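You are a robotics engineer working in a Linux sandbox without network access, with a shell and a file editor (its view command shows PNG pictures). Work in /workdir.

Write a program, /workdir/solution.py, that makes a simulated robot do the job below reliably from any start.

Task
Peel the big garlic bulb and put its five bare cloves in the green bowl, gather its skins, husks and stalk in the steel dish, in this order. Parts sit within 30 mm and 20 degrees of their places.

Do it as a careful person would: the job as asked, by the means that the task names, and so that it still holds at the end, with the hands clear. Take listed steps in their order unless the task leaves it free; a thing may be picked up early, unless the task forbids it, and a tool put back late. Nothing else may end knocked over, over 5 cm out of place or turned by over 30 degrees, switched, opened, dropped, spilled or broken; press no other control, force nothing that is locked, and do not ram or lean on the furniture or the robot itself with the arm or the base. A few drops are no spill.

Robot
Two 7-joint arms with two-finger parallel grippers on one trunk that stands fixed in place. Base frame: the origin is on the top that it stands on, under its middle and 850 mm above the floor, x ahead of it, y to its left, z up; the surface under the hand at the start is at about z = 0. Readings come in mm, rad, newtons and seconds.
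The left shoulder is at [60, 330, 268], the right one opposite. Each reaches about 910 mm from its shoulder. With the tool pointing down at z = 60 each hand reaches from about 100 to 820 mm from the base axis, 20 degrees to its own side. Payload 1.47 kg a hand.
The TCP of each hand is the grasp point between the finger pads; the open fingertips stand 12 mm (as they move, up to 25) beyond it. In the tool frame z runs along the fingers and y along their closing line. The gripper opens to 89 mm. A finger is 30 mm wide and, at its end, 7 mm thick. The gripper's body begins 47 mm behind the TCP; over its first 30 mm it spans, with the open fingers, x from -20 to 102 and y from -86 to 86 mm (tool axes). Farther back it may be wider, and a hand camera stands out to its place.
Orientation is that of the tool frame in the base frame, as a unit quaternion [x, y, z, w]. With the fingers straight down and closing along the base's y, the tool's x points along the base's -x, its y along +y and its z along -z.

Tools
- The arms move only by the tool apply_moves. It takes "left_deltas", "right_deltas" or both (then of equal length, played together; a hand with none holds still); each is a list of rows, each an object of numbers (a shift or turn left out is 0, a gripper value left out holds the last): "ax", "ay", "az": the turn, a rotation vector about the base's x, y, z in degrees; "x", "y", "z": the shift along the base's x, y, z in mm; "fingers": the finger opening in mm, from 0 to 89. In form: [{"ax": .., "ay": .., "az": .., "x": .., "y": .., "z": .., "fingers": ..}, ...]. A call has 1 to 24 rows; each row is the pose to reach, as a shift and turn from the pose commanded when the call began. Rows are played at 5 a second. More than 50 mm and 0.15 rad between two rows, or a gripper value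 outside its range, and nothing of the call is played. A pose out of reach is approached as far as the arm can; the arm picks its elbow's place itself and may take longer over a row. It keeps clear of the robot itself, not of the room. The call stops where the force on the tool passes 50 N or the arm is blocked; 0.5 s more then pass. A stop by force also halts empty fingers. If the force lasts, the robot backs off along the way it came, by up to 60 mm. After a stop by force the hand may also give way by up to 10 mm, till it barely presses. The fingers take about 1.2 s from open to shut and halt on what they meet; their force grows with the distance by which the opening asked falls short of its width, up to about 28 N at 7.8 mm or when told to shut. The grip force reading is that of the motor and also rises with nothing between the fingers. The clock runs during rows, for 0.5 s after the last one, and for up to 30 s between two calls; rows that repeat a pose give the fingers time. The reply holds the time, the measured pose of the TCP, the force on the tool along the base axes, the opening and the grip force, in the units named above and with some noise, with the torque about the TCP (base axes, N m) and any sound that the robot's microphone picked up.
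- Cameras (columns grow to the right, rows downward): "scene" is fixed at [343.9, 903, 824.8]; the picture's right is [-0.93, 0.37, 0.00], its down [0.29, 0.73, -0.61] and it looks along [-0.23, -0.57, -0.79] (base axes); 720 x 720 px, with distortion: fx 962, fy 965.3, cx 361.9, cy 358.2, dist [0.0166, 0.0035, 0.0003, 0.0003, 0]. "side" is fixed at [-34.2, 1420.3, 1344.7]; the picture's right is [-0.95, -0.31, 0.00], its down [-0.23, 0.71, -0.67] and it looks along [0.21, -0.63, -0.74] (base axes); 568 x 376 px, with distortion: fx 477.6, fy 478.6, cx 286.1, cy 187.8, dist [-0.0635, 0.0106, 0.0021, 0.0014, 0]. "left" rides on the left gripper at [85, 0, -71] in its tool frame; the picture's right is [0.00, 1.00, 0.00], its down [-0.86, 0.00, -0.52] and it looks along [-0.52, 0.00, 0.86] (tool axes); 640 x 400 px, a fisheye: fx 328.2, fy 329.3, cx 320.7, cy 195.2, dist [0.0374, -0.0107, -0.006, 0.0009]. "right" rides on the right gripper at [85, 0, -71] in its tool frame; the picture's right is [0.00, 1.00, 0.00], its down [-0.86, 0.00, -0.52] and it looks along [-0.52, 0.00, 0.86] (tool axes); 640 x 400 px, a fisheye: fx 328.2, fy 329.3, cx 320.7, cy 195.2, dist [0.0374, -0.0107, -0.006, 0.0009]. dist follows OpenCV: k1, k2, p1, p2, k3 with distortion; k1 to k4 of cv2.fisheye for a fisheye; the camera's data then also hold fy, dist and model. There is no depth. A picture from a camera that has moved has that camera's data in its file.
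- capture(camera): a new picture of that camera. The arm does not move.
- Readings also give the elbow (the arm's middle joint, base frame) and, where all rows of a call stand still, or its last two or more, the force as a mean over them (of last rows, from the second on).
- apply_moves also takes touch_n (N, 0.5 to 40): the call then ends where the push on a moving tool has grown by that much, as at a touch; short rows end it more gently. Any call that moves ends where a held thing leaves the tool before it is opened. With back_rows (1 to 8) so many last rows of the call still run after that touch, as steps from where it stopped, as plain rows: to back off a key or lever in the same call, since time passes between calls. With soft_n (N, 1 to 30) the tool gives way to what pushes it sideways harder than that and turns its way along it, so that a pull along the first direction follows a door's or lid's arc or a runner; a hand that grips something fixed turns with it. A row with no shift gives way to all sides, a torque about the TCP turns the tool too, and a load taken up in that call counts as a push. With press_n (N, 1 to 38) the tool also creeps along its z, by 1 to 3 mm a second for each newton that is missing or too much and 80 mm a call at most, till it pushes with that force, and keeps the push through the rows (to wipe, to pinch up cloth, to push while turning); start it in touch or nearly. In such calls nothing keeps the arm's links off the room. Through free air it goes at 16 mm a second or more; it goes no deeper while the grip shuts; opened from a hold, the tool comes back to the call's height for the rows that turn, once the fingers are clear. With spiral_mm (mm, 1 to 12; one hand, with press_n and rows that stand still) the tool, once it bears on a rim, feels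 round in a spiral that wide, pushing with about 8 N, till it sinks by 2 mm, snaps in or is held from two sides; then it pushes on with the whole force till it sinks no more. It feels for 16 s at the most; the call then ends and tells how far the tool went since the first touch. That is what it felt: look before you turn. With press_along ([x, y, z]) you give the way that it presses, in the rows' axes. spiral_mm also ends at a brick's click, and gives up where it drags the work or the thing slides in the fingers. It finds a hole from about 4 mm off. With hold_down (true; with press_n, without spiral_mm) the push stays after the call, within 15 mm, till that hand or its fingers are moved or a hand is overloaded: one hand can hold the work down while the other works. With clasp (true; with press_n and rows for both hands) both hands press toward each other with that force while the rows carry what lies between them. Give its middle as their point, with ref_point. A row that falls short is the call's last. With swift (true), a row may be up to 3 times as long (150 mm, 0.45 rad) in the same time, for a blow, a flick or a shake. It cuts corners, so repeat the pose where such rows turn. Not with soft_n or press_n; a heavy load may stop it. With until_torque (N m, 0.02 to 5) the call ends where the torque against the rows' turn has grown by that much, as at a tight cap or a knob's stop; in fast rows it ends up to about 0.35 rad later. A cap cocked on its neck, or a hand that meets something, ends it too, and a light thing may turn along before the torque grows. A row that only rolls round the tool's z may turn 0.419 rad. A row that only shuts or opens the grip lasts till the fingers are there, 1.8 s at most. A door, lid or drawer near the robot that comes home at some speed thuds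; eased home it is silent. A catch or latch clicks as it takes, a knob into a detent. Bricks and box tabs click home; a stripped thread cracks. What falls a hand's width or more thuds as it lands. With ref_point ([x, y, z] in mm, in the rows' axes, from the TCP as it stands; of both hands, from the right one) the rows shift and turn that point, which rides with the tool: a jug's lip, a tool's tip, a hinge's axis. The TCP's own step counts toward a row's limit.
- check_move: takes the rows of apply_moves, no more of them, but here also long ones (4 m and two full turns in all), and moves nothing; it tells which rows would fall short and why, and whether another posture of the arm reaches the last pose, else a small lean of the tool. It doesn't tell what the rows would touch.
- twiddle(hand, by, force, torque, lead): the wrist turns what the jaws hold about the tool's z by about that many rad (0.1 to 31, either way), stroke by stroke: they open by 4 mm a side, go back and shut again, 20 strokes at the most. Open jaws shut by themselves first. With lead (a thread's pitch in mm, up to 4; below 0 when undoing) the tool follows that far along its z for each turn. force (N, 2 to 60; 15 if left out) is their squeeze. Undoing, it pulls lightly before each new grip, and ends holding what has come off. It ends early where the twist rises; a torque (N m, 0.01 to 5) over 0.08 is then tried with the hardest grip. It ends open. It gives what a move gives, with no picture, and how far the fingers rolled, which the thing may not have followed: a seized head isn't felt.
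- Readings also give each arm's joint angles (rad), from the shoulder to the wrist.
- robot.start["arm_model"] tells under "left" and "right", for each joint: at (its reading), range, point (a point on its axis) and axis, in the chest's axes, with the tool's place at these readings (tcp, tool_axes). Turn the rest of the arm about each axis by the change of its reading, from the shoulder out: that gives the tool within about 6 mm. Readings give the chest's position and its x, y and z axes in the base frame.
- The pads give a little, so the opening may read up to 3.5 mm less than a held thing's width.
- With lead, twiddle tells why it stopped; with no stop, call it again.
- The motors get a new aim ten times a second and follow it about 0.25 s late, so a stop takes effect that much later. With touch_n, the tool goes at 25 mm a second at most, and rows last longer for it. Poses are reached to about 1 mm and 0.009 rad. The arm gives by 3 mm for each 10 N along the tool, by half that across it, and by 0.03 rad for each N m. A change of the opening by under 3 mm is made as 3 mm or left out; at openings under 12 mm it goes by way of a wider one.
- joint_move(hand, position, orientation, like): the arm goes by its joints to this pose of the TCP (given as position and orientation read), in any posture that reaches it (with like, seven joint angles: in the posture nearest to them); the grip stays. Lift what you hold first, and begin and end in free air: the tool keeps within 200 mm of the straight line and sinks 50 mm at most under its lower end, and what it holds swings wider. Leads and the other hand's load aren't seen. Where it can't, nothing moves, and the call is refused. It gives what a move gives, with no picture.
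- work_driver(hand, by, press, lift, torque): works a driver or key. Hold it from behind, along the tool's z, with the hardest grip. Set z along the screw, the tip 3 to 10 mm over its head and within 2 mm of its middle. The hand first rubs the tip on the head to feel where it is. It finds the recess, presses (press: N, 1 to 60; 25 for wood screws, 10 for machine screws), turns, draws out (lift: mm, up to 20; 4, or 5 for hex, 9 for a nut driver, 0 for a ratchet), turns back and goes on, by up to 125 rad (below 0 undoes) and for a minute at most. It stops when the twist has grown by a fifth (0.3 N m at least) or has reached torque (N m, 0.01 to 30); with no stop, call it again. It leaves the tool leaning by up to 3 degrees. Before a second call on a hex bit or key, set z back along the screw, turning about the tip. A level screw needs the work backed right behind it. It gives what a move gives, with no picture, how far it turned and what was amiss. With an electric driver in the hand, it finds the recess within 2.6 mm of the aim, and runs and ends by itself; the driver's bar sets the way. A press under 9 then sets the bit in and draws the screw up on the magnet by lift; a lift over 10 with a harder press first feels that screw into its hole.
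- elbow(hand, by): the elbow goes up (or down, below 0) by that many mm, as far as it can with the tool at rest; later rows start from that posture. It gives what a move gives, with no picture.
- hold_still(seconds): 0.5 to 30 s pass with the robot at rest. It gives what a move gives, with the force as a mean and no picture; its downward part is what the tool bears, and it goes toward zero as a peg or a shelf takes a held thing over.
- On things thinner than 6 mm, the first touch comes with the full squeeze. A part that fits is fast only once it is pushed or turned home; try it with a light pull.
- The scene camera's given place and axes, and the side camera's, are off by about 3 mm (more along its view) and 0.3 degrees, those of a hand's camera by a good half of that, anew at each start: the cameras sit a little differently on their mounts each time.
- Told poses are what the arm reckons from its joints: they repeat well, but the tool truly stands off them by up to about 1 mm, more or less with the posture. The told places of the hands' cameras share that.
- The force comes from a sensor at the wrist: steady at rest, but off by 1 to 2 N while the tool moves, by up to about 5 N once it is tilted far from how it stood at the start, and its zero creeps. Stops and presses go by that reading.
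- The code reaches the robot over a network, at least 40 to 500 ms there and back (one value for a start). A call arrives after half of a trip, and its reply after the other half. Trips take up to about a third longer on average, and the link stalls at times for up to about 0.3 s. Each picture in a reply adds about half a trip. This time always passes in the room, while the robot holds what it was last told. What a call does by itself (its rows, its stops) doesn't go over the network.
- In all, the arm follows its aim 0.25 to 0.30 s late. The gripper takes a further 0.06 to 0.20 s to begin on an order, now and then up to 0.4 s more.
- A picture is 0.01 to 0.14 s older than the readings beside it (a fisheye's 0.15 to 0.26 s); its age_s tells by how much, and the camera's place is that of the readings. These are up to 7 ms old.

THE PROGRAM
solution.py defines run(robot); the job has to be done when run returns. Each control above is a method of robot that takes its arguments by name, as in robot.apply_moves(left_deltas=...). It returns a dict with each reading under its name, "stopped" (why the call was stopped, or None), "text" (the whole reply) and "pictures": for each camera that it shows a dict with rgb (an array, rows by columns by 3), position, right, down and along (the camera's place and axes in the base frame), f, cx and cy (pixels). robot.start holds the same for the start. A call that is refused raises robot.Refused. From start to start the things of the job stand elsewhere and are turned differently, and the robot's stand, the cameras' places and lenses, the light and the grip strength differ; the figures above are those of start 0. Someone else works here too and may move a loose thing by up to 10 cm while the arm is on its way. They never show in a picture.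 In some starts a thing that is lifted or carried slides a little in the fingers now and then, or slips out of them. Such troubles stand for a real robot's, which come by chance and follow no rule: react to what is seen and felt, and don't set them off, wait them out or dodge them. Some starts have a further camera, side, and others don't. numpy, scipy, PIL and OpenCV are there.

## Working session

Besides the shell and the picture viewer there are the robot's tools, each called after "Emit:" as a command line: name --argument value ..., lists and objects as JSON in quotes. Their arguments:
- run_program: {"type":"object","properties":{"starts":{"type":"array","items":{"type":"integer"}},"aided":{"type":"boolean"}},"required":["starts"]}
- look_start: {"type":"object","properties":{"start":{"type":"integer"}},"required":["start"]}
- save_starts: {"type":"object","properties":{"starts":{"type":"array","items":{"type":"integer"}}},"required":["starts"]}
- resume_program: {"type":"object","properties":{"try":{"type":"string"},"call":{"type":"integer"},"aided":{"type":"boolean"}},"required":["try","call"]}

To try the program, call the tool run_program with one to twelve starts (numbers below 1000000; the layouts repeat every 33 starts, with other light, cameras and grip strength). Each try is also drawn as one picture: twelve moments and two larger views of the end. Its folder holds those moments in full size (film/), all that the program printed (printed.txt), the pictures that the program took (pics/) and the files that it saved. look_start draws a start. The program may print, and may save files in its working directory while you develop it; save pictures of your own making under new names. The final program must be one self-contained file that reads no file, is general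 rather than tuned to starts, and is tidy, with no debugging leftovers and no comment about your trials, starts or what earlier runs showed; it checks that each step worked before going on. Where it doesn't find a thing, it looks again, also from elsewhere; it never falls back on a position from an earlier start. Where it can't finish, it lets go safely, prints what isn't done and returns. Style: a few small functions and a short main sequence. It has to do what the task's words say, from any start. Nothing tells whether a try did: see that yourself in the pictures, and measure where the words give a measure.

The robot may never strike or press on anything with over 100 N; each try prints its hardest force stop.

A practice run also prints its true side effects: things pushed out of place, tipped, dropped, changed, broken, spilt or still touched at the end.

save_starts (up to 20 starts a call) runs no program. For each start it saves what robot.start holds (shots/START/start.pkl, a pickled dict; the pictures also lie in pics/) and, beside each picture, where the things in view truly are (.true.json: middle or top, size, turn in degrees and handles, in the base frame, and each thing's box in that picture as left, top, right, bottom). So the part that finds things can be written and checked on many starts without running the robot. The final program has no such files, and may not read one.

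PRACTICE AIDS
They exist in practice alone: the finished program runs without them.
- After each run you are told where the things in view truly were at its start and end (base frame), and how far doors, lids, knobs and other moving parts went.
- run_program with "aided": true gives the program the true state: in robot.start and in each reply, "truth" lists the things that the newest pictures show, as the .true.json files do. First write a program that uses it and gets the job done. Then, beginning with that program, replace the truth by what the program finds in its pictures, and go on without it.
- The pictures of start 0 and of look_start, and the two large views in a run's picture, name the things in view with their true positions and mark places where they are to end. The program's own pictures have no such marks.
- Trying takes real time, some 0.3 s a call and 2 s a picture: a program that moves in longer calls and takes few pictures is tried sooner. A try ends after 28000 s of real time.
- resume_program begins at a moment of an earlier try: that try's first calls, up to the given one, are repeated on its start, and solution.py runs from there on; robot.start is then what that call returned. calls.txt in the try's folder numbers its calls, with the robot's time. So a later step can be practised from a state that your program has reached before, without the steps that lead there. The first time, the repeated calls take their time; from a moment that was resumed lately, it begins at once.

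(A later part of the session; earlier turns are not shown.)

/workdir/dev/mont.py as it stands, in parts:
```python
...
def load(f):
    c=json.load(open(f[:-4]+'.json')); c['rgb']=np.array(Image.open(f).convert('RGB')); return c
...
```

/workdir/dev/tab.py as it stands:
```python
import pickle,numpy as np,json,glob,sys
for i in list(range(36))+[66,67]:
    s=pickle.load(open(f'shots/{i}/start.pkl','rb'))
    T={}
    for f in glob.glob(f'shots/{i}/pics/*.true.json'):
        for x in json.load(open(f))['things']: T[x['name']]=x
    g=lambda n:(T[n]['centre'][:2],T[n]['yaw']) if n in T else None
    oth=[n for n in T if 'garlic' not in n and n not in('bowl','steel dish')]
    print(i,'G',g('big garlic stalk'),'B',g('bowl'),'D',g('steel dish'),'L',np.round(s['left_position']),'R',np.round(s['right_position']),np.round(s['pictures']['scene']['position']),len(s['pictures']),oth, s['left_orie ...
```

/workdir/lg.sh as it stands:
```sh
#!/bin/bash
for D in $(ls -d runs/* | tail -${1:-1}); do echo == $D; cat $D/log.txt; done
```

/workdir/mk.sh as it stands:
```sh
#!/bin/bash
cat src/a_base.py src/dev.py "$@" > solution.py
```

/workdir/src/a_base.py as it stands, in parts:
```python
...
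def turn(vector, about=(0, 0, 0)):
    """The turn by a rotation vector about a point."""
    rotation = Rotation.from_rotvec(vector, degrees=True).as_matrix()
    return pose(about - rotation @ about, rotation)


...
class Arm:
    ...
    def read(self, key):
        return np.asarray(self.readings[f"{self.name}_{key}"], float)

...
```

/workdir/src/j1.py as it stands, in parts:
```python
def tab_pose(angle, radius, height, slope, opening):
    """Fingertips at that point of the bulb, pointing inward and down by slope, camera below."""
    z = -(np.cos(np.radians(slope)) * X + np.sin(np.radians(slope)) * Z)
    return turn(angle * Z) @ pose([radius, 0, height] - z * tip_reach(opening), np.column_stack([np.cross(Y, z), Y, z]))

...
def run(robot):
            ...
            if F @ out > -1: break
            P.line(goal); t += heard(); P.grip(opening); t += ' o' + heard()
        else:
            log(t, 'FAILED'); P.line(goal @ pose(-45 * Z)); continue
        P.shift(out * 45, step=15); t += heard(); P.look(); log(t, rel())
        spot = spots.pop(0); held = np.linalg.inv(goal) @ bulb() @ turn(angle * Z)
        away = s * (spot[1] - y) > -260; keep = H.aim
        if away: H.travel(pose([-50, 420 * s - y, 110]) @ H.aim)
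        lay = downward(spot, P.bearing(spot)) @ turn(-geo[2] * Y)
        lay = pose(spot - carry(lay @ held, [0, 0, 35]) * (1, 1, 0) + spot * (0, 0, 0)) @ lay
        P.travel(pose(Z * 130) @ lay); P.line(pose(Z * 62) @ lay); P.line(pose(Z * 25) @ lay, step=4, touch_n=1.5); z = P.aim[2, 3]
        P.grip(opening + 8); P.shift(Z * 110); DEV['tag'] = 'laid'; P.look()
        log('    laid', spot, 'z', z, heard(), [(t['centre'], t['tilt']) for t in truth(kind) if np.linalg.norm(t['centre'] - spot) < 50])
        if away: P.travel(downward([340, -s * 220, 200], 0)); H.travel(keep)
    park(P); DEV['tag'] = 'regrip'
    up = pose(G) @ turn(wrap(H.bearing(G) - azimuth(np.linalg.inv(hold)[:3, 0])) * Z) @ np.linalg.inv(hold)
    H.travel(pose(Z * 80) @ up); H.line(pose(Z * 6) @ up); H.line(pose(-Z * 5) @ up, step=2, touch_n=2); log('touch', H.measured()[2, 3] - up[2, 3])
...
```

```bash
cd /workdir; python3 - <<'E'
s=open('src/j1.py').read()
s=s.replace("np.column_stack([np.cross(Y, z), Y, z]))","np.column_stack([np.cross(z, Y), -Y, z]))")
s=s.replace("turn(-geo[2] * Y)","turn(geo[2] * Y)")
open('src/j1.py','w').write(s)
E
./mk.sh src/j1.py; python3 dev/tab.py | head -40
```

```text
0 G ([183.0, 266.0], -82.0) B ([256.0, 72.0], -173.0) D ([185.0, 521.0], -138.0) L [451. 485. 273.] R [455.  84. 282.] [344. 903. 825.] 4 [] [0.0, 1.0, 0.0, 0.0] [0.0, 1.0, -0.001, 0.0]
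1 G ([202.0, -166.0], -101.0) B ([272.0, -340.0], -83.0) D ([206.0, 88.0], -23.0) L [462. -11. 335.] R [ 371. -523.  317.] [ 342. -918.  651.] 4 [] [0.0, 1.0, 0.0, 0.0] [0.0, 1.0, 0.0, 0.001]
2 G ([144.0, -60.0], 57.0) B ([65.0, 171.0], -107.0) D ([239.0, -269.0], 11.0) L [491.  -1. 350.] R [ 665. -330.  216.] [678. 601. 782.] 4 [] [0.0, 1.0, 0.0, 0.0] [0.0, 1.0, 0.0, 0.001]
3 G ([198.0, -204.0], -78.0) B ([384.0, -285.0], 54.0) D ([191.0, 60.0], -42.0) L [386. -65. 320.] R [ 436. -484.  364.] [ 415. -912. 1151.] 4 [] [0.0, 1.0, -0.001, 0.0] [0.0, 1.0, 0.0, 0.0]
4 G ([233.0, 13.0], 73.0) B ([265.0, 214.0], -145.0) D ([251.0, -204.0], 128.0) L [450. 199. 314.] R [ 374. -120.  361.] [ 609. -494.  760.] 4 [] [0.001, 1.0, 0.0, 0.0] [0.0, 1.0, 0.0, 0.0]
5 G ([179.0, -113.0], -91.0) B ([394.0, -206.0], -1.0) D ([238.0, 82.0], -112.0) L [462. -29. 346.] R [ 396. -460.  371.] [ 325. -734.  811.] 4 [] [0.0, 1.0, 0.0, 0.0] [0.0, 1.0, 0.0, 0.0]
6 G ([189.0, -136.0], -83.0) B ([447.0, -222.0], 137.0) D ([199.0, 77.0], 130.0) L [463.  29. 308.] R [ 424. -441.  266.] [305. 558. 766.] 4 [] [0.001, 1.0, -0.001, 0.001] [-0.001, 1.0, 0.0, -0.001]
7 G ([157.0, -27.0], -76.0) B ([285.0, -271.0], 165.0) D ([250.0, 228.0], 49.0) L [382.  84. 289.] R [ 413. -209.  284.] [154. 747. 689.] 4 [] [0.0, 1.0, 0.0, -0.001] [0.0, 1.0, 0.0, 0.0]
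8 G ([200.0, 184.0], -95.0) B ([209.0, -46.0], 132.0) D ([241.0, 502.0], -116.0) L [412. 450. 272.] R [386.  62. 346.] [271. 949. 727.] 4 [] [0.0, 1.0, 0.0, 0.0] [0.0, 1.0, -0.001, 0.0]
9 G ([229.0, -11.0], -78.0) B ([217.0, -211.0], -115.0) D ([254.0, 211.0], 60.0) L [372. 123. 316.] R [ 404. -226.  275.] [-208. -415.  784.] 4 [] [0.0, 1.0, 0.0, 0.0] [0.002, 1.0, 0.002, -0.001]
10 G ([218.0, -219.0], -121.0) B ([230.0, -452.0], 130.0) D ([217.0, 84.0], -79.0) L [386. -68. 306.] R [ 348. -538.  368.] [-785. -393.  931.] 4 [] [-0.001, 1.0, -0.001, 0.001] [0.0, 1.0, 0.002, 0.0]
11 G ([226.0, -128.0], -117.0) B ([252.0, -407.0], -21.0) D ([213.0, 92.0], -99.0) L [384. -76. 349.] R [ 365. -472.  360.] [303. 474. 812.] 4 [] [0.0, 1.0, 0.0, 0.0] [0.0, 1.0, 0.001, -0.001]
12 G ([204.0, -103.0], -86.0) B ([253.0, -304.0], -46.0) D ([186.0, 115.0], -58.0) L [462.  25. 313.] R [ 437. -481.  301.] [515. 596. 636.] 4 [] [0.001, 1.0, 0.0, 0.001] [-0.001, 1.0, -0.001, 0.001]
13 G ([137.0, -7.0], -98.0) B ([247.0, -265.0], 140.0) D ([244.0, 222.0], -118.0) L [370. 128. 356.] R [ 357. -160.  369.] [-310. -378.  894.] 4 [] [0.0, 1.0, -0.001, 0.0] [0.0, 1.0, 0.0, -0.001]
14 G ([166.0, 224.0], -90.0) B ([166.0, 16.0], -131.0) D ([247.0, 441.0], -159.0) L [430. 475. 264.] R [461.  31. 311.] [-854.  193.  786.] 4 [] [0.0, 1.0, 0.001, 0.0] [0.0, 1.0, 0.001, 0.0]
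15 G ([169.0, -16.0], -73.0) B ([274.0, -206.0], -96.0) D ([234.0, 200.0], -108.0) L [432. 166. 295.] R [ 399. -234.  336.] [ -64. -465.  835.] 4 [] [0.001, 1.0, 0.0, 0.0] [0.0, 1.0, 0.0, 0.0]
16 G ([173.0, 197.0], 57.0) B ([227.0, 394.0], 20.0) D ([191.0, -39.0], -96.0) L [414. 490. 262.] R [502.  13. 320.] [198. 826. 761.] 4 [] [-0.001, 1.0, 0.0, 0.001] [0.0, 1.0, 0.0, 0.001]
17 G ([231.0, 306.0], -91.0) B ([110.0, 150.0], 3.0) D ([236.0, 513.0], -27.0) L [186. 710. 280.] R [463.   1. 345.] [ 341. -235.  902.] 4 [] [0.0, 1.0, 0.0, 0.0] [0.001, 1.0, 0.001, 0.001]
18 G ([171.0, -32.0], -79.0) B ([431.0, -194.0], -60.0) D ([262.0, 194.0], -30.0) L [423. 188. 313.] R [ 362. -150.  315.] [242. 748. 726.] 4 [] [0.0, 1.0, 0.0, 0.0] [0.0, 1.0, 0.0, 0.0]
19 G ([222.0, 313.0], -96.0) B ([341.0, 126.0], -14.0) D ([118.0, 529.0], -118.0) L [186. 710. 304.] R [388.  47. 361.] [ 576. 1276.  857.] 4 [] [0.001, 1.0, -0.001, -0.001] [0.0, 1.0, 0.0, 0.0]
20 G ([207.0, -98.0], -101.0) B ([345.0, -323.0], 84.0) D ([201.0, 113.0], -137.0) L [463.   9. 302.] R [ 459. -415.  323.] [451. 647. 622.] 4 [] [0.001, 1.0, 0.0, 0.0] [0.0, 1.0, 0.001, -0.001]
21 G ([265.0, 31.0], 103.0) B ([268.0, 209.0], -93.0) D ([260.0, -183.0], 97.0) L [462. 193. 298.] R [ 372. -121.  336.] [ 677. -529.  595.] 4 [] [-0.001, 1.0, 0.0, 0.0] [0.0, 1.0, 0.0, 0.0]
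22 G ([226.0, 191.0], -119.0) B ([191.0, -39.0], -167.0) D ([272.0, 490.0], -128.0) L [406. 501. 336.] R [384.  76. 350.] [-768.  322.  996.] 4 [] [0.0, 1.0, 0.0, 0.0] [0.0, 1.0, 0.0, -0.001]
23 G ([233.0, 271.0], -66.0) B ([345.0, 100.0], 95.0) D ([112.0, 534.0], -54.0) L [366. 499. 371.] R [463.  19. 271.] [537. 951. 727.] 4 [] [0.0, 1.0, 0.0, 0.0] [0.0, 1.0, 0.0, 0.0]
24 G ([230.0, 105.0], 88.0) B ([296.0, 290.0], -18.0) D ([228.0, -170.0], 156.0) L [421. 317. 270.] R [463.   3. 344.] [ 875. -346.  600.] 4 [] [0.0, 1.0, -0.001, 0.0] [0.0, 1.0, 0.0, 0.0]
25 G ([235.0, -333.0], 56.0) B ([196.0, -142.0], 159.0) D ([243.0, -562.0], 157.0) L [388. -55. 340.] R [  69. -730.  294.] [ 321. -869.  897.] 4 [] [0.0, 1.0, 0.0, 0.0] [-0.001, 1.0, 0.001, 0.0]
26 G ([221.0, 191.0], -108.0) B ([207.0, -108.0], -146.0) D ([253.0, 428.0], -132.0) L [415. 488. 270.] R [391.  29. 300.] [ 445. -540.  755.] 4 [] [0.0, 1.0, -0.001, -0.001] [0.0, 1.0, 0.0, 0.0]
27 G ([181.0, -89.0], -118.0) B ([248.0, -284.0], 73.0) D ([250.0, 140.0], 118.0) L [462.  29. 322.] R [ 355. -298.  327.] [581. 466. 714.] 4 [] [0.0, 1.0, 0.0, 0.001] [0.002, 1.0, 0.001, 0.001]
28 G ([215.0, -109.0], -93.0) B ([418.0, -215.0], 68.0) D ([188.0, 121.0], -82.0) L [389.  42. 301.] R [ 354. -298.  335.] [-246. -482.  760.] 4 [] [0.0, 1.0, 0.0, 0.0] [0.004, 1.0, 0.002, 0.001]
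29 G ([200.0, -116.0], -100.0) B ([266.0, -314.0], -107.0) D ([168.0, 89.0], -86.0) L [454. -92. 266.] R [ 437. -468.  295.] [ 288. -771.  807.] 4 [] [0.0, 1.0, 0.0, 0.0] [0.0, 1.0, 0.0, 0.0]
30 G ([209.0, -94.0], 84.0) B ([194.0, 133.0], 101.0) D ([302.0, -310.0], -111.0) L [462. -18. 262.] R [ 461. -459.  287.] [469. 585. 674.] 4 [] [0.0, 1.0, 0.0, 0.0] [-0.001, 1.0, 0.0, 0.0]
31 G ([228.0, 268.0], -121.0) B ([223.0, 0.0], -45.0) D ([141.0, 585.0], 46.0) L [378. 517. 299.] R [385.  71. 313.] [ 97. 940. 865.] 4 [] [0.0, 1.0, 0.0, 0.0] [0.001, 1.0, 0.001, 0.0]
32 G ([242.0, -121.0], 92.0) B ([193.0, 137.0], 87.0) D ([268.0, -313.0], 102.0) L [463. -11. 325.] R [ 469. -441.  310.] [684. 825. 880.] 4 [] [0.0, 1.0, 0.0, 0.0] [-0.002, 1.0, 0.0, 0.0]
33 G ([182.0, 266.0], -82.0) B ([256.0, 72.0], -173.0) D ([185.0, 521.0], -138.0) L [420. 516. 292.] R [511.  16. 268.] [ 274. 1057.  649.] 4 [] [0.0, 1.0, 0.0, 0.0] [-0.001, 1.0, -0.001, 0.001]
34 G ([202.0, -166.0], -101.0) B ([272.0, -340.0], -83.0) D ([206.0, 88.0], -23.0) L [387. -61. 295.] R [ 408. -437.  262.] [ 232. -736.  772.] 4 [] [0.0, 1.0, 0.0, 0.0] [0.0, 1.0, 0.0, 0.0]
35 G ([144.0, -60.0], 57.0) B ([65.0, 171.0], -107.0) D ([239.0, -269.0], 11.0) L [462. -23. 317.] R [ 665. -330.  216.] [ 492. -590.  975.] 4 [] [0.0, 1.0, 0.0, 0.0] [0.001, 1.0, 0.0, 0.0]
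66 G ([183.0, 266.0], -82.0) B ([256.0, 72.0], -173.0) D ([186.0, 521.0], -138.0) L [384. 514. 361.] R [385.  70. 327.] [122. 958. 745.] 4 [] [0.0, 1.0, 0.0, 0.001] [0.001, 1.0, 0.0, 0.0]
67 G ([202.0, -166.0], -101.0) B ([272.0, -340.0], -83.0) D ([206.0, 88.0], -23.0) L [318. -49. 368.] R [ 375. -519.  363.] [569. 481. 729.] 4 [] [-0.001, 1.0, 0.0, 0.0] [0.001, 1.0, 0.001, 0.001]
```

Emit:
run_program --starts '[9]' --aided true

```text
start 9: the program ran to its end; ended at 441 s after 301 calls; force stops 1, the hardest at 55 N; side effects: none; picture: runs/067_start9/film.png
truly, at the start (base frame, mm): bowl middle [217.0, -211.0, 34.0], turned -115.0 degrees; steel dish middle [254.0, 211.0, 30.0], turned 60.0 degrees; purple garlic husk middle [239.0, -25.0, 38.0], turned -78.0 degrees; purple garlic husk middle [245.0, -8.0, 38.0], turned -78.0 degrees; purple garlic husk middle [233.0, 6.0, 38.0], turned -78.0 degrees; purple garlic husk middle [212.0, -2.0, 38.0], turned -78.0 degrees; purple garlic husk middle [217.0, -27.0, 38.0], turned -78.0 degrees; big garlic skin middle [232.0, -27.0, 32.0], turned -78.0 degrees; big garlic skin middle [226.0, 4.0, 32.0], turned -78.0 degrees; big garlic stalk middle [229.0, -11.0, 52.0], turned -78.0 degrees; little garlic board middle [229.0, -11.0, 4.0], turned -78.0 degrees
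truly, at the end (base frame, mm): bowl middle [217.0, -211.0, 34.0], turned -115.0 degrees; big garlic clove middle [528.0, 1454.0, 18.0], turned 101.0 degrees; steel dish middle [254.0, 211.0, 30.0], turned 60.0 degrees; purple garlic husk middle [521.0, 1484.0, 31.0], turned 103.0 degrees; purple garlic husk middle [515.0, 1467.0, 29.0], turned 100.0 degrees; purple garlic husk middle [396.0, -242.0, 11.0], turned -90.0 degrees; purple garlic husk middle [549.0, 1460.0, 30.0], turned 101.0 degrees; purple garlic husk middle [544.0, 1485.0, 31.0], turned 101.0 degrees; big garlic skin middle [529.0, 1485.0, 25.0], turned 98.0 degrees; big garlic skin middle [403.0, -310.0, 15.0], turned 4.0 degrees; big garlic stalk middle [532.0, 1470.0, 44.0], turned 101.0 degrees; little garlic board middle [229.0, -11.0, 4.0], turned -78.0 degrees; garlic skin middle [264.0, 748.0, 16.0], turned -116.0 degrees; garlic bulb middle [261.0, 763.0, 27.0], turned -116.0 degrees; garlic skin middle [250.0, 754.0, 16.0], turned -116.0 degrees; garlic skin middle [272.0, 763.0, 16.0], turned -116.0 degrees
```

```bash
cd /workdir; ./lg.sh | cut -c1-250; ls runs/067_start9/v | wc -l
```

```text
== runs/067_start9
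holder left [229.0, -11.0, 0.0] [217.0, -211.0, 34.0] [254.0, 211.0, 30.0]
work [350.0, 0.0, 112.0] [1.2, -0.4, -0.5, 2.6, 0.5, 0.5, 0.3]
q [1.1, -0.4, -0.5, 2.7, 0.5, 0.6, 1.8]
skin0 j7 -1.3 e[ 0.5 -0.2  0.4] | g18.9 F[-2.6  0.5] o | g18.9 F[-2.4  0.9] o | g18.9 F[-2.8  0.9] o | g18.9 F[-2.7  0.9] o | g18.9 F[-2.3  1.1] o | g18.9 F[-2.4  0.8] o FAILED
skin180 j7 1.4 e[-0.2  0.6 -0.2] | g18.5<pop> F[ 0.2 -0.1]  s:356,H h:156,20,229,308,87 c:
    laid [400.0, -310.0, 0.0] z 48.2  [([403.0, -310.0, 15.0], 90)]
husk162 j7 1.8 e[-0.2 -0.3 -0.4] | g8.8<pop> F[-0.1 -0.2]  s:356,T h:17,228,309,87,H c:157,230,85
    laid [400.0, -240.0, 0.0] z 29.5  [([396.0, -242.0, 11.0], 85)]
husk90 j7 2.9 e[-0.2 -0.3  0.2] | g8.8 F[-2.5  0.8] o | g8.8 F[-2.   0.8]<pop> o<snap> | g8.8 F[-2.7  1.1] o | g8.8 F[-2.3  0.7] o | g8.8 F[-2.2  0.8] o | g8.8 F[-2.4  0.8]<pop> o<snap> FAILED
  STOP right 186.9 stopped in row 8 (left hand): the held thing left the tool; the commanded pose is now the 
husk18 j7 -1.4 e[-0.4 -0.3  0.1] | g0.0  s:T,T h:T,T,T,T,T c:T
  STOP right 200.6 stopped in row 10 (right hand): the force on the tool passed its limit at 55 N (the readin
    laid [400.0, -170.0, 0.0] z 28.0  []
husk306 j7 -0.8 e[ 0.1 -0.  -0.6] | g0.0  s:T,T h:T,T,T,T,T c:
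    laid [400.0, -100.0, 0.0] z 28.1  []
husk234 j7 0.5 e[-0.2  0.2 -0.1] | g0.0  s:T,T h:T,T,T,T,T c:
    laid [400.0, -30.0, 0.0] z 28.5  []
touch -5.0
clove18 g0.0 -0.2 -0.1 -0.0 -0.2 -0.2 -0.2 -0.2 g0.0 c: g 0.0 [1.0, -0.8, -0.5, 3.2, -0.6, 0.8, 0.3]
clove90 g0.0 -0.0 -0.3 -0.1 -0.1 -0.2 -0.2 -0.2 g0.0 c: g 0.0 [1.0, -0.8, -0.5, 3.2, -0.6, 0.8, 0.3]
clove162 g0.0 -0.0 -0.2 -0.0 -0.1 -0.1 -0.2 0.0 g0.0 c: g 0.0 [1.4, -1.2, -1.2, 3.1, -1.1, 1.3, 0.7]
clove234 g0.0 0.2 0.2 -0.0 0.0 -0.0 -0.1 0.1 g0.0 c: g 0.0 [1.0, -0.8, -0.5, 3.2, -0.5, 0.8, 0.3]
clove306 g0.0 -0.1 -0.1 -0.0 -0.2 -0.1 -0.3 -0.2 g0.0 c: g 0.0 [1.0, -0.8, -0.5, 3.2, -0.6, 0.8, 0.3]
end 440.2 heard
58
```

View /workdir/runs/067_start9/film.png

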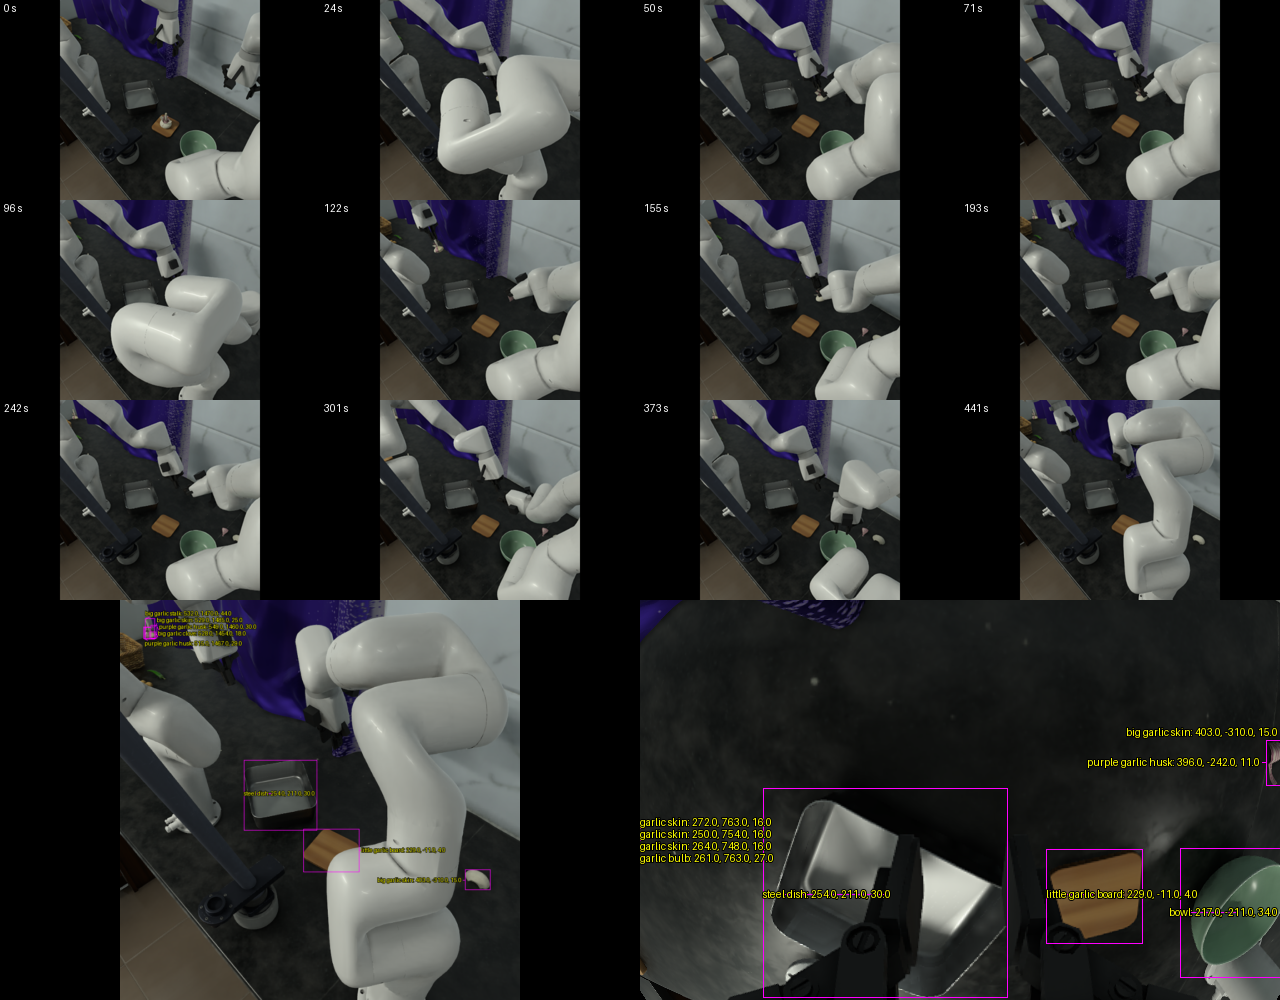

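```bash
cd /workdir; grep -n "" runs/067_start9/calls.txt | sed -n '128,142p' | cut -c1-220; ls runs/067_start9/film; for d in 056 057; do cat runs/${d}_start9/log.txt | cut -c1-330; done
```

```text
128:128 189.7 s apply_moves
129:129 189.9 s capture
130:130 193.1 s joint_move
131:131 196.1 s joint_move
132:132 197.3 s apply_moves
133:133 200.6 s apply_moves
134:134 201.9 s apply_moves
135:135 203.6 s apply_moves
136:136 203.8 s capture
137:137 205.7 s joint_move
138:138 208.1 s joint_move
139:139 209.9 s apply_moves
140:140 212.1 s joint_move
141:141 213.2 s apply_moves
142:142 213.5 s capture
00_0s.png
01_24s.png
02_50s.png
03_71s.png
04_96s.png
05_122s.png
06_155s.png
07_193s.png
08_242s.png
09_301s.png
10_373s.png
11_441s.png
   ~ 46.6 pop
skin0  gap18.9 ['pop'][-0.   0.6  0.2] (50,0,0)[-0.0 0.0 0.1]
      {cl r16 a21 z26 t30 | hu r17 a156 z39 t30 | hu r17 a24 z38 t30 | hu r20 a230 z38 t30 | hu r20 a311 z38 t30 | sk r15 a180 z31 t30 | sk r65 a359 z31 t31 | st r0 a0 z52 t30}
index 180 l t 58.9 p [360.4, 39.7, 112.6] e [0.4, 0.9, 0.4] F [-0.2, -0.3, 0.0] M [0.08, -0.02, 0.01] gap 10.1 gf 27.5 [1.384, -0.133, -0.709, 2.625, 0.86, 0.421, -0.098]  
   ~ 63.4 pop
skin180  gap18.9 ['pop'][-0.   0.   0.2] (50,0,0)[0.4 -0.1 -0.0]
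      {cl r16 a19 z26 t30 | hu r16 a158 z38 t30 | hu r17 a20 z38 t30 | hu r17 a21 z39 t30 | hu r21 a231 z38 t30 | hu r21 a310 z38 t30 | sk r138 a214 z-75 t85 | sk r65 a180 z31 t29 | st r1 a256 z52 t30 | st r1 a302 z53 t30}
index 162 l t 72.7 p [360.1, 39.1, 112.9] e [0.1, 0.3, 0.7] F [-0.1, 0.1, -0.2] M [0.02, -0.03, 0.0] gap 10.1 gf 27.6 [1.344, -0.129, -0.668, 2.623, 0.866, 0.428, 0.215]  
   ~ 76.4 pop
   ~ 78.9 snap
   ~ 80.5 pop
husk162  gap8.8 [][-0.1 -0.   0. ] open['snap'] gap8.8 ['pop'][0.1 0.7 0.1] (40,0,0)[-0.0 0.1 -0.0]
index 90 l t 91.8 p [360.2, 39.2, 113.0] e [0.2, 0.4, 0.8] F [-0.5, -0.3, -0.4] M [0.05, -0.07, 0.02] gap 10.1 gf 27.6 [1.204, -0.115, -0.534, 2.616, 0.906, 0.45, 1.435]  
   ~ 97.9 pop
husk90  gap8.8 ['pop'][-0.3  0.4  0.4] (40,0,0)[-0.4 -0.1 0.2]
index 18 l t 109.7 p [360.2, 39.8, 113.0] e [0.2, 1.0, 0.8] F [0.0, -0.1, -0.6] M [0.01, -0.01, -0.01] gap 10.1 gf 28.1 [1.089, -0.11, -0.417, 2.618, 0.935, 0.456, 2.667]  
   ~ 114.7 pop
husk18  gap8.8 ['pop'][-0.8  0.6 -0.3] (40,0,0)[-0.8 0.3 -0.3]
index 306 l t 128.9 p [360.2, 40.0, 112.6] e [0.2, 1.2, 0.4] F [-0.2, -0.7, -0.2] M [0.12, -0.04, 0.01] gap 10.1 gf 27.7 [1.456, -0.147, -0.782, 2.632, 0.853, 0.405, -2.299]  
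   ~ 133.9 pop
husk306  gap8.8 ['pop'][-0.5  0.6 -0.1] (40,0,0)[-0.3 -0.1 0.0]
index 234 l t 146.4 p [359.8, 39.9, 112.2] e [-0.2, 1.1, -0.0] F [-0.4, -0.2, -0.2] M [0.05, -0.06, 0.03] gap 10.1 gf 27.7 [1.3, -0.126, -0.621, 2.627, 0.888, 0.421, -1.063]  
   ~ 151.4 pop
husk234  gap8.8 ['pop'][ 0.1 -0.2  0.1] (40,0,0)[0.4 -0.5 -0.1]
      {cl r15 a154 z27 t30 | cl r15 a87 z26 t30 | cl r17 a23 z26 t30 | cl r18 a231 z26 t30 | cl r19 a313 z26 t30 | hu r33 a201 z-30 t85 | hu r41 a281 z-29 t85 | hu r59 a232 z37 t32 | hu r75 a321 z-13 t85 | hu r99 a188 z-60 t103 | sk r112 a239 z-74 t85 | sk r138 a268 z-75 t85 | st r1 a338 z52 t30 | st r2 a12 z52 t30}
```

```bash
cd /workdir; for d in runs/0[1-5]*; do [ -f $d/log.txt ] && echo "$d $(wc -l < $d/log.txt) $(grep -c pop $d/log.txt) $(head -c 70 $d/log.txt | tr '\n' ' ')"; done; cat dev/e25.py | head -30
```

```text
runs/010_start9 14 1 up r t 42.4 p [241.2, -76.1, 107.4] e [0.2, -1.1, 0.3] F [0.6, 0.8, -1
runs/011_start9 5 2 1.5  r F[0.6, 1.0, -1.9] M[-0.05, -0.03, -0.04] g19.5 l F[-0.9, -1.6, 
runs/012_start9 55 1 clock: 24.8 left_position: [227.3, -1.2, 99.2] left_orientation: [0.59
runs/013_start9 21 4 2  r F[-1.0, 1.8, 1.3] M[-0.05, -0.03, 0.01] g19.5 l F[0.5, -1.7, 0.0]
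runs/014_start9 6 1  r F[-2.3, 0.6, 1.7] M[0.03, 0.14, -0.03] l F[2.1, -0.8, -0.3] M[-0.07
runs/015_start9 16 1  r F[0.0, 0.5, 1.4] M[0.04, 0.08, -0.03] l F[-0.2, -0.7, 0.2] M[-0.06,
runs/016_start9 15 1 go right [-0.14 -0.58 -0.    2.53  0.54  1.31  1.25] 0.0 go left [ 1.1
runs/017_start9 15 2 radial  r F[-0.1, 0.2, -0.0] M[-0.01, 0.01, 0.02] l F[-0.2, 0.1, -0.1]
runs/018_start9 15 2  r F[0.2, -0.1, -0.0] M[0.0, 0.02, 0.0] l F[0.0, -0.3, 0.1] M[0.04, 0.
runs/019_start9 12 2  r F[-1.9, 0.4, 0.7] M[0.02, 0.1, -0.03] l F[1.6, -0.4, -1.4] M[-0.05,
runs/020_start9 33 3 z 50.5  r F[-1.5, 0.6, -0.8] M[0.02, 0.08, -0.05] l F[1.5, -0.9, -0.2]
runs/021_start9 17 2 0 1  r F[-0.1, 0.8, 0.0] M[0.01, -0.04, -0.02] l F[-0.1, -1.0, -0.3] M
runs/022_start9 20 3 1  r F[-0.2, 0.4, 0.0] M[0.01, 0.02, -0.02] l F[0.2, -1.1, -0.2] M[0.0
runs/023_start9 20 1 1  r F[-0.2, 0.4, 0.0] M[0.01, 0.02, -0.02] l F[0.2, -1.1, -0.2] M[0.0
runs/024_start9 19 1 1  r F[-0.5, 0.4, 0.4] M[0.05, -0.04, -0.06] l F[0.3, -1.1, -0.2] M[0.
runs/025_start9 17 2 pull ['pop'] touch r t 60.1 p [459.9, -109.7, 67.3] e [0.0, 0.0, 0.0] 
runs/026_start9 28 1 index 90 l t 110.8 p [360.6, 39.2, 112.5] e [0.6, 0.4, 0.3] F [-0.3, 0
runs/027_start9 7 1 [-0.5  0.8 -0.1] [0.6 0.2 0.2] [-0.1  0.3  0.2] [] [1.  0.6 0. ] [1.4 
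runs/028_start9 13 2 start r e[-0.5 0.8 -0.1] F[-0.1 0.3 0.2] M[0.0 -0.01 -0.01] l e[0.6 0.
runs/029_start9 21 3 index 90 l t 110.8 p [360.2, 39.5, 112.3] e [0.2, 0.7, 0.1] F [-0.3, -
runs/030_start9 10 3 2 r e[-0.3 0.7 0.2] F[0.3 0.5 0.3] M[0.0 0.0 -0.01] l e[0.5 0.3 0.1] F
runs/031_start9 20 1 down 2.5 r e[0.4 0.1 0.1] F[0.3 -0.5 1.5] M[0.0 0.04 -0.04] l e[0.0 0.
runs/032_start9 19 2 at r t 200.5 p [363.1, -33.4, 66.1] e [1.1, -0.0, -0.3] F [1.0, 1.1, -
runs/033_start9 34 7 go right [ 0.   -0.56 -0.    2.53  0.56  1.22  1.36] 0.0 go left [ 1.1
runs/034_start9 0 0 
runs/035_start9 3 0 index 90 l t 110.8 p [360.5, 38.9, 112.3] e [0.5, 0.1, 0.1] F [-0.2, 0
runs/036_start9 19 1 0      d  -0.1   0.6   0.1 | w   0.0   0.0   0.0 | F  -0.1   0.6  -0.0
runs/037_start9 14 2 0      d  -0.1   0.6   0.1 | w   0.0   0.0   0.0 | F  -0.1   0.6  -0.0
runs/038_start9 22 1 0      d  -0.1   0.6   0.1 | w   0.0   0.0   0.0 | F  -0.1   0.6  -0.0
runs/039_start9 5 1    ~ 119.4 pop, pop (8, 0, 6) d   8.1   0.4   5.7 | w   0.1   0.0  -0.
runs/040_start9 12 2    ~ 118.8 pop (0, 0, 2) d   0.1   0.5   0.9 | w   0.0  -0.1  -0.1 | F
runs/041_start9 11 1    ~ 118.8 pop (0, 0, 2) d   0.1   0.4   1.0 | w   0.0  -0.1  -0.1 | F
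runs/042_start9 23 2  0.7  0.0 d  -0.1   0.6   0.1 | w   0.0   0.0   0.0 | F  -0.2   0.7   
runs/043_start9 14 1  0.0 -0.6  0.0 d  -0.1   0.6   0.1 | w   0.0   0.0   0.0 | F  -0.1   0
runs/044_start9 15 1  0.0  0.6  0.0 d  -0.2   0.7   0.0 | w  -0.0  -0.1   0.1 | F   0.6  -0
runs/045_start9 13 2    ~ 118.8 pop (0, 0, 2) d   0.1   0.5   0.9 | w   0.0  -0.1  -0.1 | F
runs/046_start9 11 1    ~ 118.8 pop (0, 0, 2) d   0.1   0.4   1.0 | w   0.0  -0.1  -0.1 | F
runs/047_start9 18 1    ~ 118.8 pop (0, 0, 2) d   0.1   0.4   1.0 | w   0.0  -0.1  -0.1 | F
runs/048_start9 15 2    ~ 118.8 pop (0, 0, 2) d   0.1   0.5   0.9 | w   0.0  -0.1  -0.1 | F
runs/049_start9 18 2    ~ 118.8 pop (0, 0, 2) d   0.1   0.4   1.0 | w   0.0  -0.1  -0.1 | F
runs/050_start9 27 2    ~ 52.5 pop  0.0  1.1 d   0.2  -0.5   0.3 | F   0.1   0.9  -0.6 | M 
runs/051_start9 22 1    ~ 118.4 pop  0.0  1.1 d  -0.2  -0.1   0.8 | F   0.7   0.4  -0.6 | M
runs/052_start9 13 0 (0, 0, 0) d   0.0   0.0   0.0 | F   0.1  -0.2   0.1 | M  0.01  0.01 -0
runs/053_start9 10 1    ~ 120.3 pop, pop pre3  (3,0,0)[-2.7 0.2 0.9] (3,0,1.5)[-2.8 0.8 -1.
runs/054_start9 12 8    ~ 118.4 pop T0  (120,0,40)[-0.2 -0.3 -0.0]POP {cl 130,1,67 t23 | hu
runs/055_start9 5 0 skin0  gap0.0 [][-0.1 -0.  -0. ] open[] gap0.0 [][-0.1 -0.   0. ] open
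runs/056_start9 7 4    ~ 46.6 pop skin0  gap18.9 ['pop'][-0.   0.6  0.2] (50,0,0)[-0.0 0.0
runs/057_start9 18 11 index 162 l t 72.7 p [360.1, 39.1, 112.9] e [0.1, 0.3, 0.7] F [-0.1, 0
runs/058_start9 12 2 index 234 l t 165.7 p [360.0, 39.5, 112.2] e [0.0, 0.7, -0.0] F [-0.1,
runs/059_start9 19 5 index 279 l t 164.5 p [359.8, 39.5, 112.1] e [-0.2, 0.7, -0.1] F [0.0,
def allstate(x,th):
    C=x.C; out={}
    for c in('right','left'):
        x.b.cap(c)
        for t in x.b.rawtruth:
            if 'garlic' in t['name'] and 'board' not in t['name']:
                d=C.F.T@(np.array(t['centre'])-C.o); out[tuple(t['centre'])]='%s r%.0f a%.0f z%.0f t%d'%(t['name'].split()[-1][:2],np.hypot(*d[:2]),(np.degrees(np.arctan2(d[1],d[0]))+th)%360,d[2],t['tilt'])
    x.t+='\n      {'+' | '.join(sorted(out.values()))+'}'
def run(robot):
    x=X(robot); b,C=x.b,x.C; b.cmd['left']=C.holder(0); b.cmd['right']=b.pose('right')
    for th,spot in((0,(440,-120)),(180,(370,-120))):
        if th: C.index(th)
        x.pose=C.puller(25.5,49,25); b.move('right',*C.puller(50,60,25),g=28,step=30); b.move('right',*x.pose,step=8,hold=2)
        x.Z={h:np.array(b.last[h+'_contact_force']) for h in('left','right')}
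        for k in range(NG):
            r=b.grip('right',0); x.t+=' gap%.1f %s%s'%(r['right_finger_gap'],snd(r),np.round(x.F(),1))
            if snd(r) or k==NG-1: break
            r=b.grip('right',25); x.t+=' open%s'%snd(r)
        for seg in SEGS: x.go(*seg,swift=True)
        allstate(x,th); x.out('skin%d'%th)
        b.move('right',[*spot,70],step=30); b.grip('right',35); b.move('right',*C.puller(60,72,15),step=30)
```

```bash
cd /workdir; for d in 017 018 019 020 ; do echo == $d; grep -v "^    " runs/${d}_start9/log.txt | sed -E 's/ M\[[^]]*\]//g; s/ l F\[[^]]*\]//' | cut -c1-110; done; for d in 053 054; do cut -c1-420 runs/${d}_start9/log.txt; done
```

```text
== 017
radial
 r F[-0.1, 0.2, -0.0] 19.1  
 r F[-0.4, 0.2, -0.1] 19.1  
 r F[-3.5, 0.4, -0.1] 19.1 ['snap'] 
 r F[0.0, -0.1, 0.0] 19.1 ['pop, pop, pop'] 
 r F[-0.2, -0.3, -0.2] 19.1  
 r F[-0.5, -0.2, -1.0] 19.1  
 r F[0.1, -0.3, -0.5] 19.1  
 r F[-0.1, -0.2, -1.4] 19.1  
 r F[-0.0, -0.1, -0.2] 19.1 ['pop'] 
 r F[0.2, -0.1, -0.3] 19.1  
 r F[-0.2, 0.0, -0.3] 19.1  
 r F[-0.3, 0.0, -0.1] 19.1  
== 018
 r F[0.2, -0.1, -0.0] 23.1  
grip []
 r F[0.1, 0.4, 0.0] 18.9  
 r F[0.3, 0.5, 0.1] 18.9  
 r F[0.1, 0.6, -0.1] 18.9  
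 r F[0.3, 1.0, -0.5] 18.9 ['pop'] 
 r F[-2.9, 0.6, -0.0] 18.9 ['pop'] 
 r F[0.1, 0.1, -0.2] 18.9 ['snap'] 
 r F[-0.2, 0.0, -0.3] 18.9  
 r F[0.0, 0.3, 0.0] 18.9  
 r F[-0.2, 0.1, 0.0] 18.9  
 r F[0.1, 0.4, -0.1] 18.9  
== 019
 r F[-1.9, 0.4, 0.7] 18.9  
 r F[-2.8, 0.5, 1.6] 18.9  
 r F[-3.6, 0.1, 2.8] 18.9 ['snap'] 
 r F[-4.6, 0.3, 2.8] 18.9 ['pop'] 
 r F[-0.6, 0.0, -0.0] 18.9 ['pop, snap'] 
 r F[-0.2, 0.3, -0.1] 18.9  
 r F[-0.2, 0.3, -0.3] 18.9  
 r F[-0.4, 0.0, -0.0] 18.9  
 r F[-0.2, -0.3, 0.0] 18.9  
 r F[-0.3, -0.1, 0.1] 18.9  
 r F[-0.3, 0.1, -0.1] 18.9  
== 020
z 50.5
 r F[-1.5, 0.6, -0.8] 18.9 ['pop'] 
z 51.0
 r F[-1.2, 0.3, -0.6] 18.9  
z 51.5
 r F[-1.1, 0.3, -1.5] 18.9  
z 52.0
 r F[-1.3, 0.3, -2.3] 18.9  
z 52.5
 r F[-1.2, 0.7, -3.0] 18.9 ['pop'] 
z 53.0
 r F[-1.1, 0.7, -3.1] 18.9  
z 53.5
 r F[-0.6, 1.0, -3.0] 18.9 ['pop, pop, pop'] 
z 54.0
 r F[-0.7, 1.0, -2.7] 18.9  
z 54.5
 r F[0.5, 1.0, -3.7] 18.9  
z 55.0
 r F[0.5, 0.6, -3.3] 18.9  
z 55.5
 r F[0.5, 1.0, -3.9] 18.9  
z 56.0
 r F[1.0, 0.9, -3.6] 18.9  
z 56.5
 r F[0.1, 1.2, -4.2] 18.9  
z 57.0
 r F[0.6, 0.5, -4.3] 18.9  
   ~ 120.3 pop, pop
pre3  (3,0,0)[-2.7 0.2 0.9] (3,0,1.5)[-2.8 0.8 -1.2] (3,0,2.5)[-0.7 -0.2 0.6]POP, POP (6,0,1)[-2.2 -0.2 2.3] {cl 17,0,28 t28 | hu 20,0,40 t28 | st 1,0,52 t31}
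   ~ 128.7 snap
   reseat  (0,0,-10)[-1.0 -1.0 9.7]SNAP F9.7 relax [-1.6  1.  -0.1] {cl 9,1,27 t24 | hu 11,1,38 t24 | st -4,1,53 t24}
pre4  (4.2,0,0)[-1.6 0.1 0.4] (4.2,0,1.5)[0.1 0.1 0.0] (4.2,0,2.5)[-0.2 -0.1 -0.1] (7,0,1)[-0.0 -0.2 0.1] {cl 14,1,28 t21 | hu 17,1,39 t21 | st -3,0,52 t24}
   reseat  F4.7 relax [ 0.   0.  -1.5] {cl -5,-3,30 t6 | hu 2,-2,40 t6}
fastL  (8,0,0)[-0.1 -0.2 -0.2] {cl 3,-3,31 t6 | hu 9,-2,40 t6}
   reseat  F4.0 relax [ 0.   0.  -1.5] {hu 1,-3,40 t10}
lat  (0,-3,0)[-0.1 -0.2 -0.0] (0,-3,1.8)[-0.1 -0.2 -0.0] (5,-3,1)[-0.2 -0.3 -0.1] {hu 6,-6,41 t10}
   reseat  F0.1 relax [ 0.   0.  -1.5] {hu 2,-3,39 t11}
   ~ 118.4 pop
T0  (120,0,40)[-0.2 -0.3 -0.0]POP {cl 130,1,67 t23 | hu 132,1,78 t23 | st 1,0,52 t32}
index 162 l t 126.4 p [360.5, 38.8, 112.4] e [0.5, 0.0, 0.2] F [-0.2, -0.1, 0.0] M [0.06, -0.03, 0.01] gap 10.1 gf 28.1 [1.201, -0.113, -0.525, 2.618, 0.909, 0.443, 0.19]  
   ~ 131.5 pop
   ~ 132.6 pop
T1  gap8.8 ['pop'] (100,0,80)[-0.1 0.0 -0.1]POP {hu 117,-3,118 t31 | st 0,-1,52 t31}
index 234 l t 140.6 p [360.5, 39.1, 113.1] e [0.5, 0.3, 0.9] F [0.1, -0.1, 0.2] M [0.06, 0.01, -0.01] gap 10.1 gf 28.1 [1.361, -0.131, -0.682, 2.625, 0.862, 0.419, -1.026]  
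   ~ 145.7 pop
T2  gap8.8 ['pop'] (120,0,0)[-0.0 -0.3 0.1] {cl 15,-3,26 t27 | hu 136,-3,36 t28 | st -1,0,52 t27}
index 306 l t 154.5 p [360.6, 38.9, 112.3] e [0.6, 0.1, 0.1] F [0.1, -0.1, 0.2] M [0.06, 0.01, -0.01] gap 10.1 gf 27.9 [1.51, -0.15, -0.834, 2.63, 0.831, 0.4, -2.265]  
   ~ 159.5 pop
T3  gap8.8 ['pop'] (120,0,-30)[0.1 -0.2 -0.2] {cl 16,4,25 t27 | hu 136,3,6 t28 | st -1,2,52 t27}
```

```bash
cd /workdir; sed -n '112,128p' runs/067_start9/calls.txt | tr '\n' ';'; python3 - <<'E'
import pickle,glob,numpy as np
for f in sorted(glob.glob('runs/067_start9/v/*.pkl'))[18:27]:
    d=pickle.load(open(f,'rb')); r=d['read']
    print(f[-7:],d['arm'],d['tag'],r['clock'],r['left_finger_gap'],np.round(r['left_joint angles'],1),[(t['name'][-5:],t['centre'],t['tilt']) for t in d['truth'] if 'stalk' in t['name']])
E
```

```text
112 168.0 s apply_moves;113 169.4 s apply_moves;114 170.3 s apply_moves;115 171.5 s apply_moves;116 173.1 s apply_moves;117 174.5 s apply_moves;118 175.4 s apply_moves;119 176.6 s apply_moves;120 177.8 s apply_moves;121 181.9 s apply_moves;122 183.2 s joint_move;123 184.2 s apply_moves;124 184.4 s capture;125 184.8 s capture;126 186.9 s apply_moves;127 188.3 s apply_moves;128 189.7 s apply_moves;019.pkl right husk 118.5 10.1 [ 0.9 -0.3 -0.2  2.6  0.7  0.6  1.8] [('stalk', [351.0, 13.0, 134.0], 29)]
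020.pkl right laid 132.5 10.1 [-0.2 -0.5 -0.5  2.3  0.2  1.6  1. ] [('stalk', [301.0, 433.0, 244.0], 29)]
021.pkl left husk 143.3 10.1 [ 0.8 -0.3 -0.2  2.6  0.7  0.6  2.8] [('stalk', [350.0, 13.0, 134.0], 30)]
022.pkl right husk 143.3 10.1 [ 0.8 -0.3 -0.2  2.6  0.7  0.6  2.8] [('stalk', [350.0, 13.0, 134.0], 30)]
023.pkl left husk 184.2 10.1 [ 1.7 -0.6 -1.1  2.7 -0.2  0.5 -1.4] [('stalk', [350.0, 13.0, 135.0], 31)]
024.pkl right husk 184.2 10.1 [ 1.7 -0.6 -1.1  2.7 -0.2  0.5 -1.4] [('stalk', [350.0, 13.0, 135.0], 31)]
025.pkl right husk 189.7 0.0 [ 1.7 -0.6 -1.1  2.7 -0.2  0.5 -1.4] [('stalk', [532.0, 1470.0, 44.0], 0)]
026.pkl right laid 203.6 0.0 [-0.2 -0.5 -0.5  2.3  0.2  1.6 -2.8] [('stalk', [532.0, 1470.0, 44.0], 0)]
027.pkl left husk 213.2 0.0 [ 0.8 -0.3 -0.2  2.6  0.7  0.6 -0.8] [('stalk', [532.0, 1470.0, 44.0], 0)]
```

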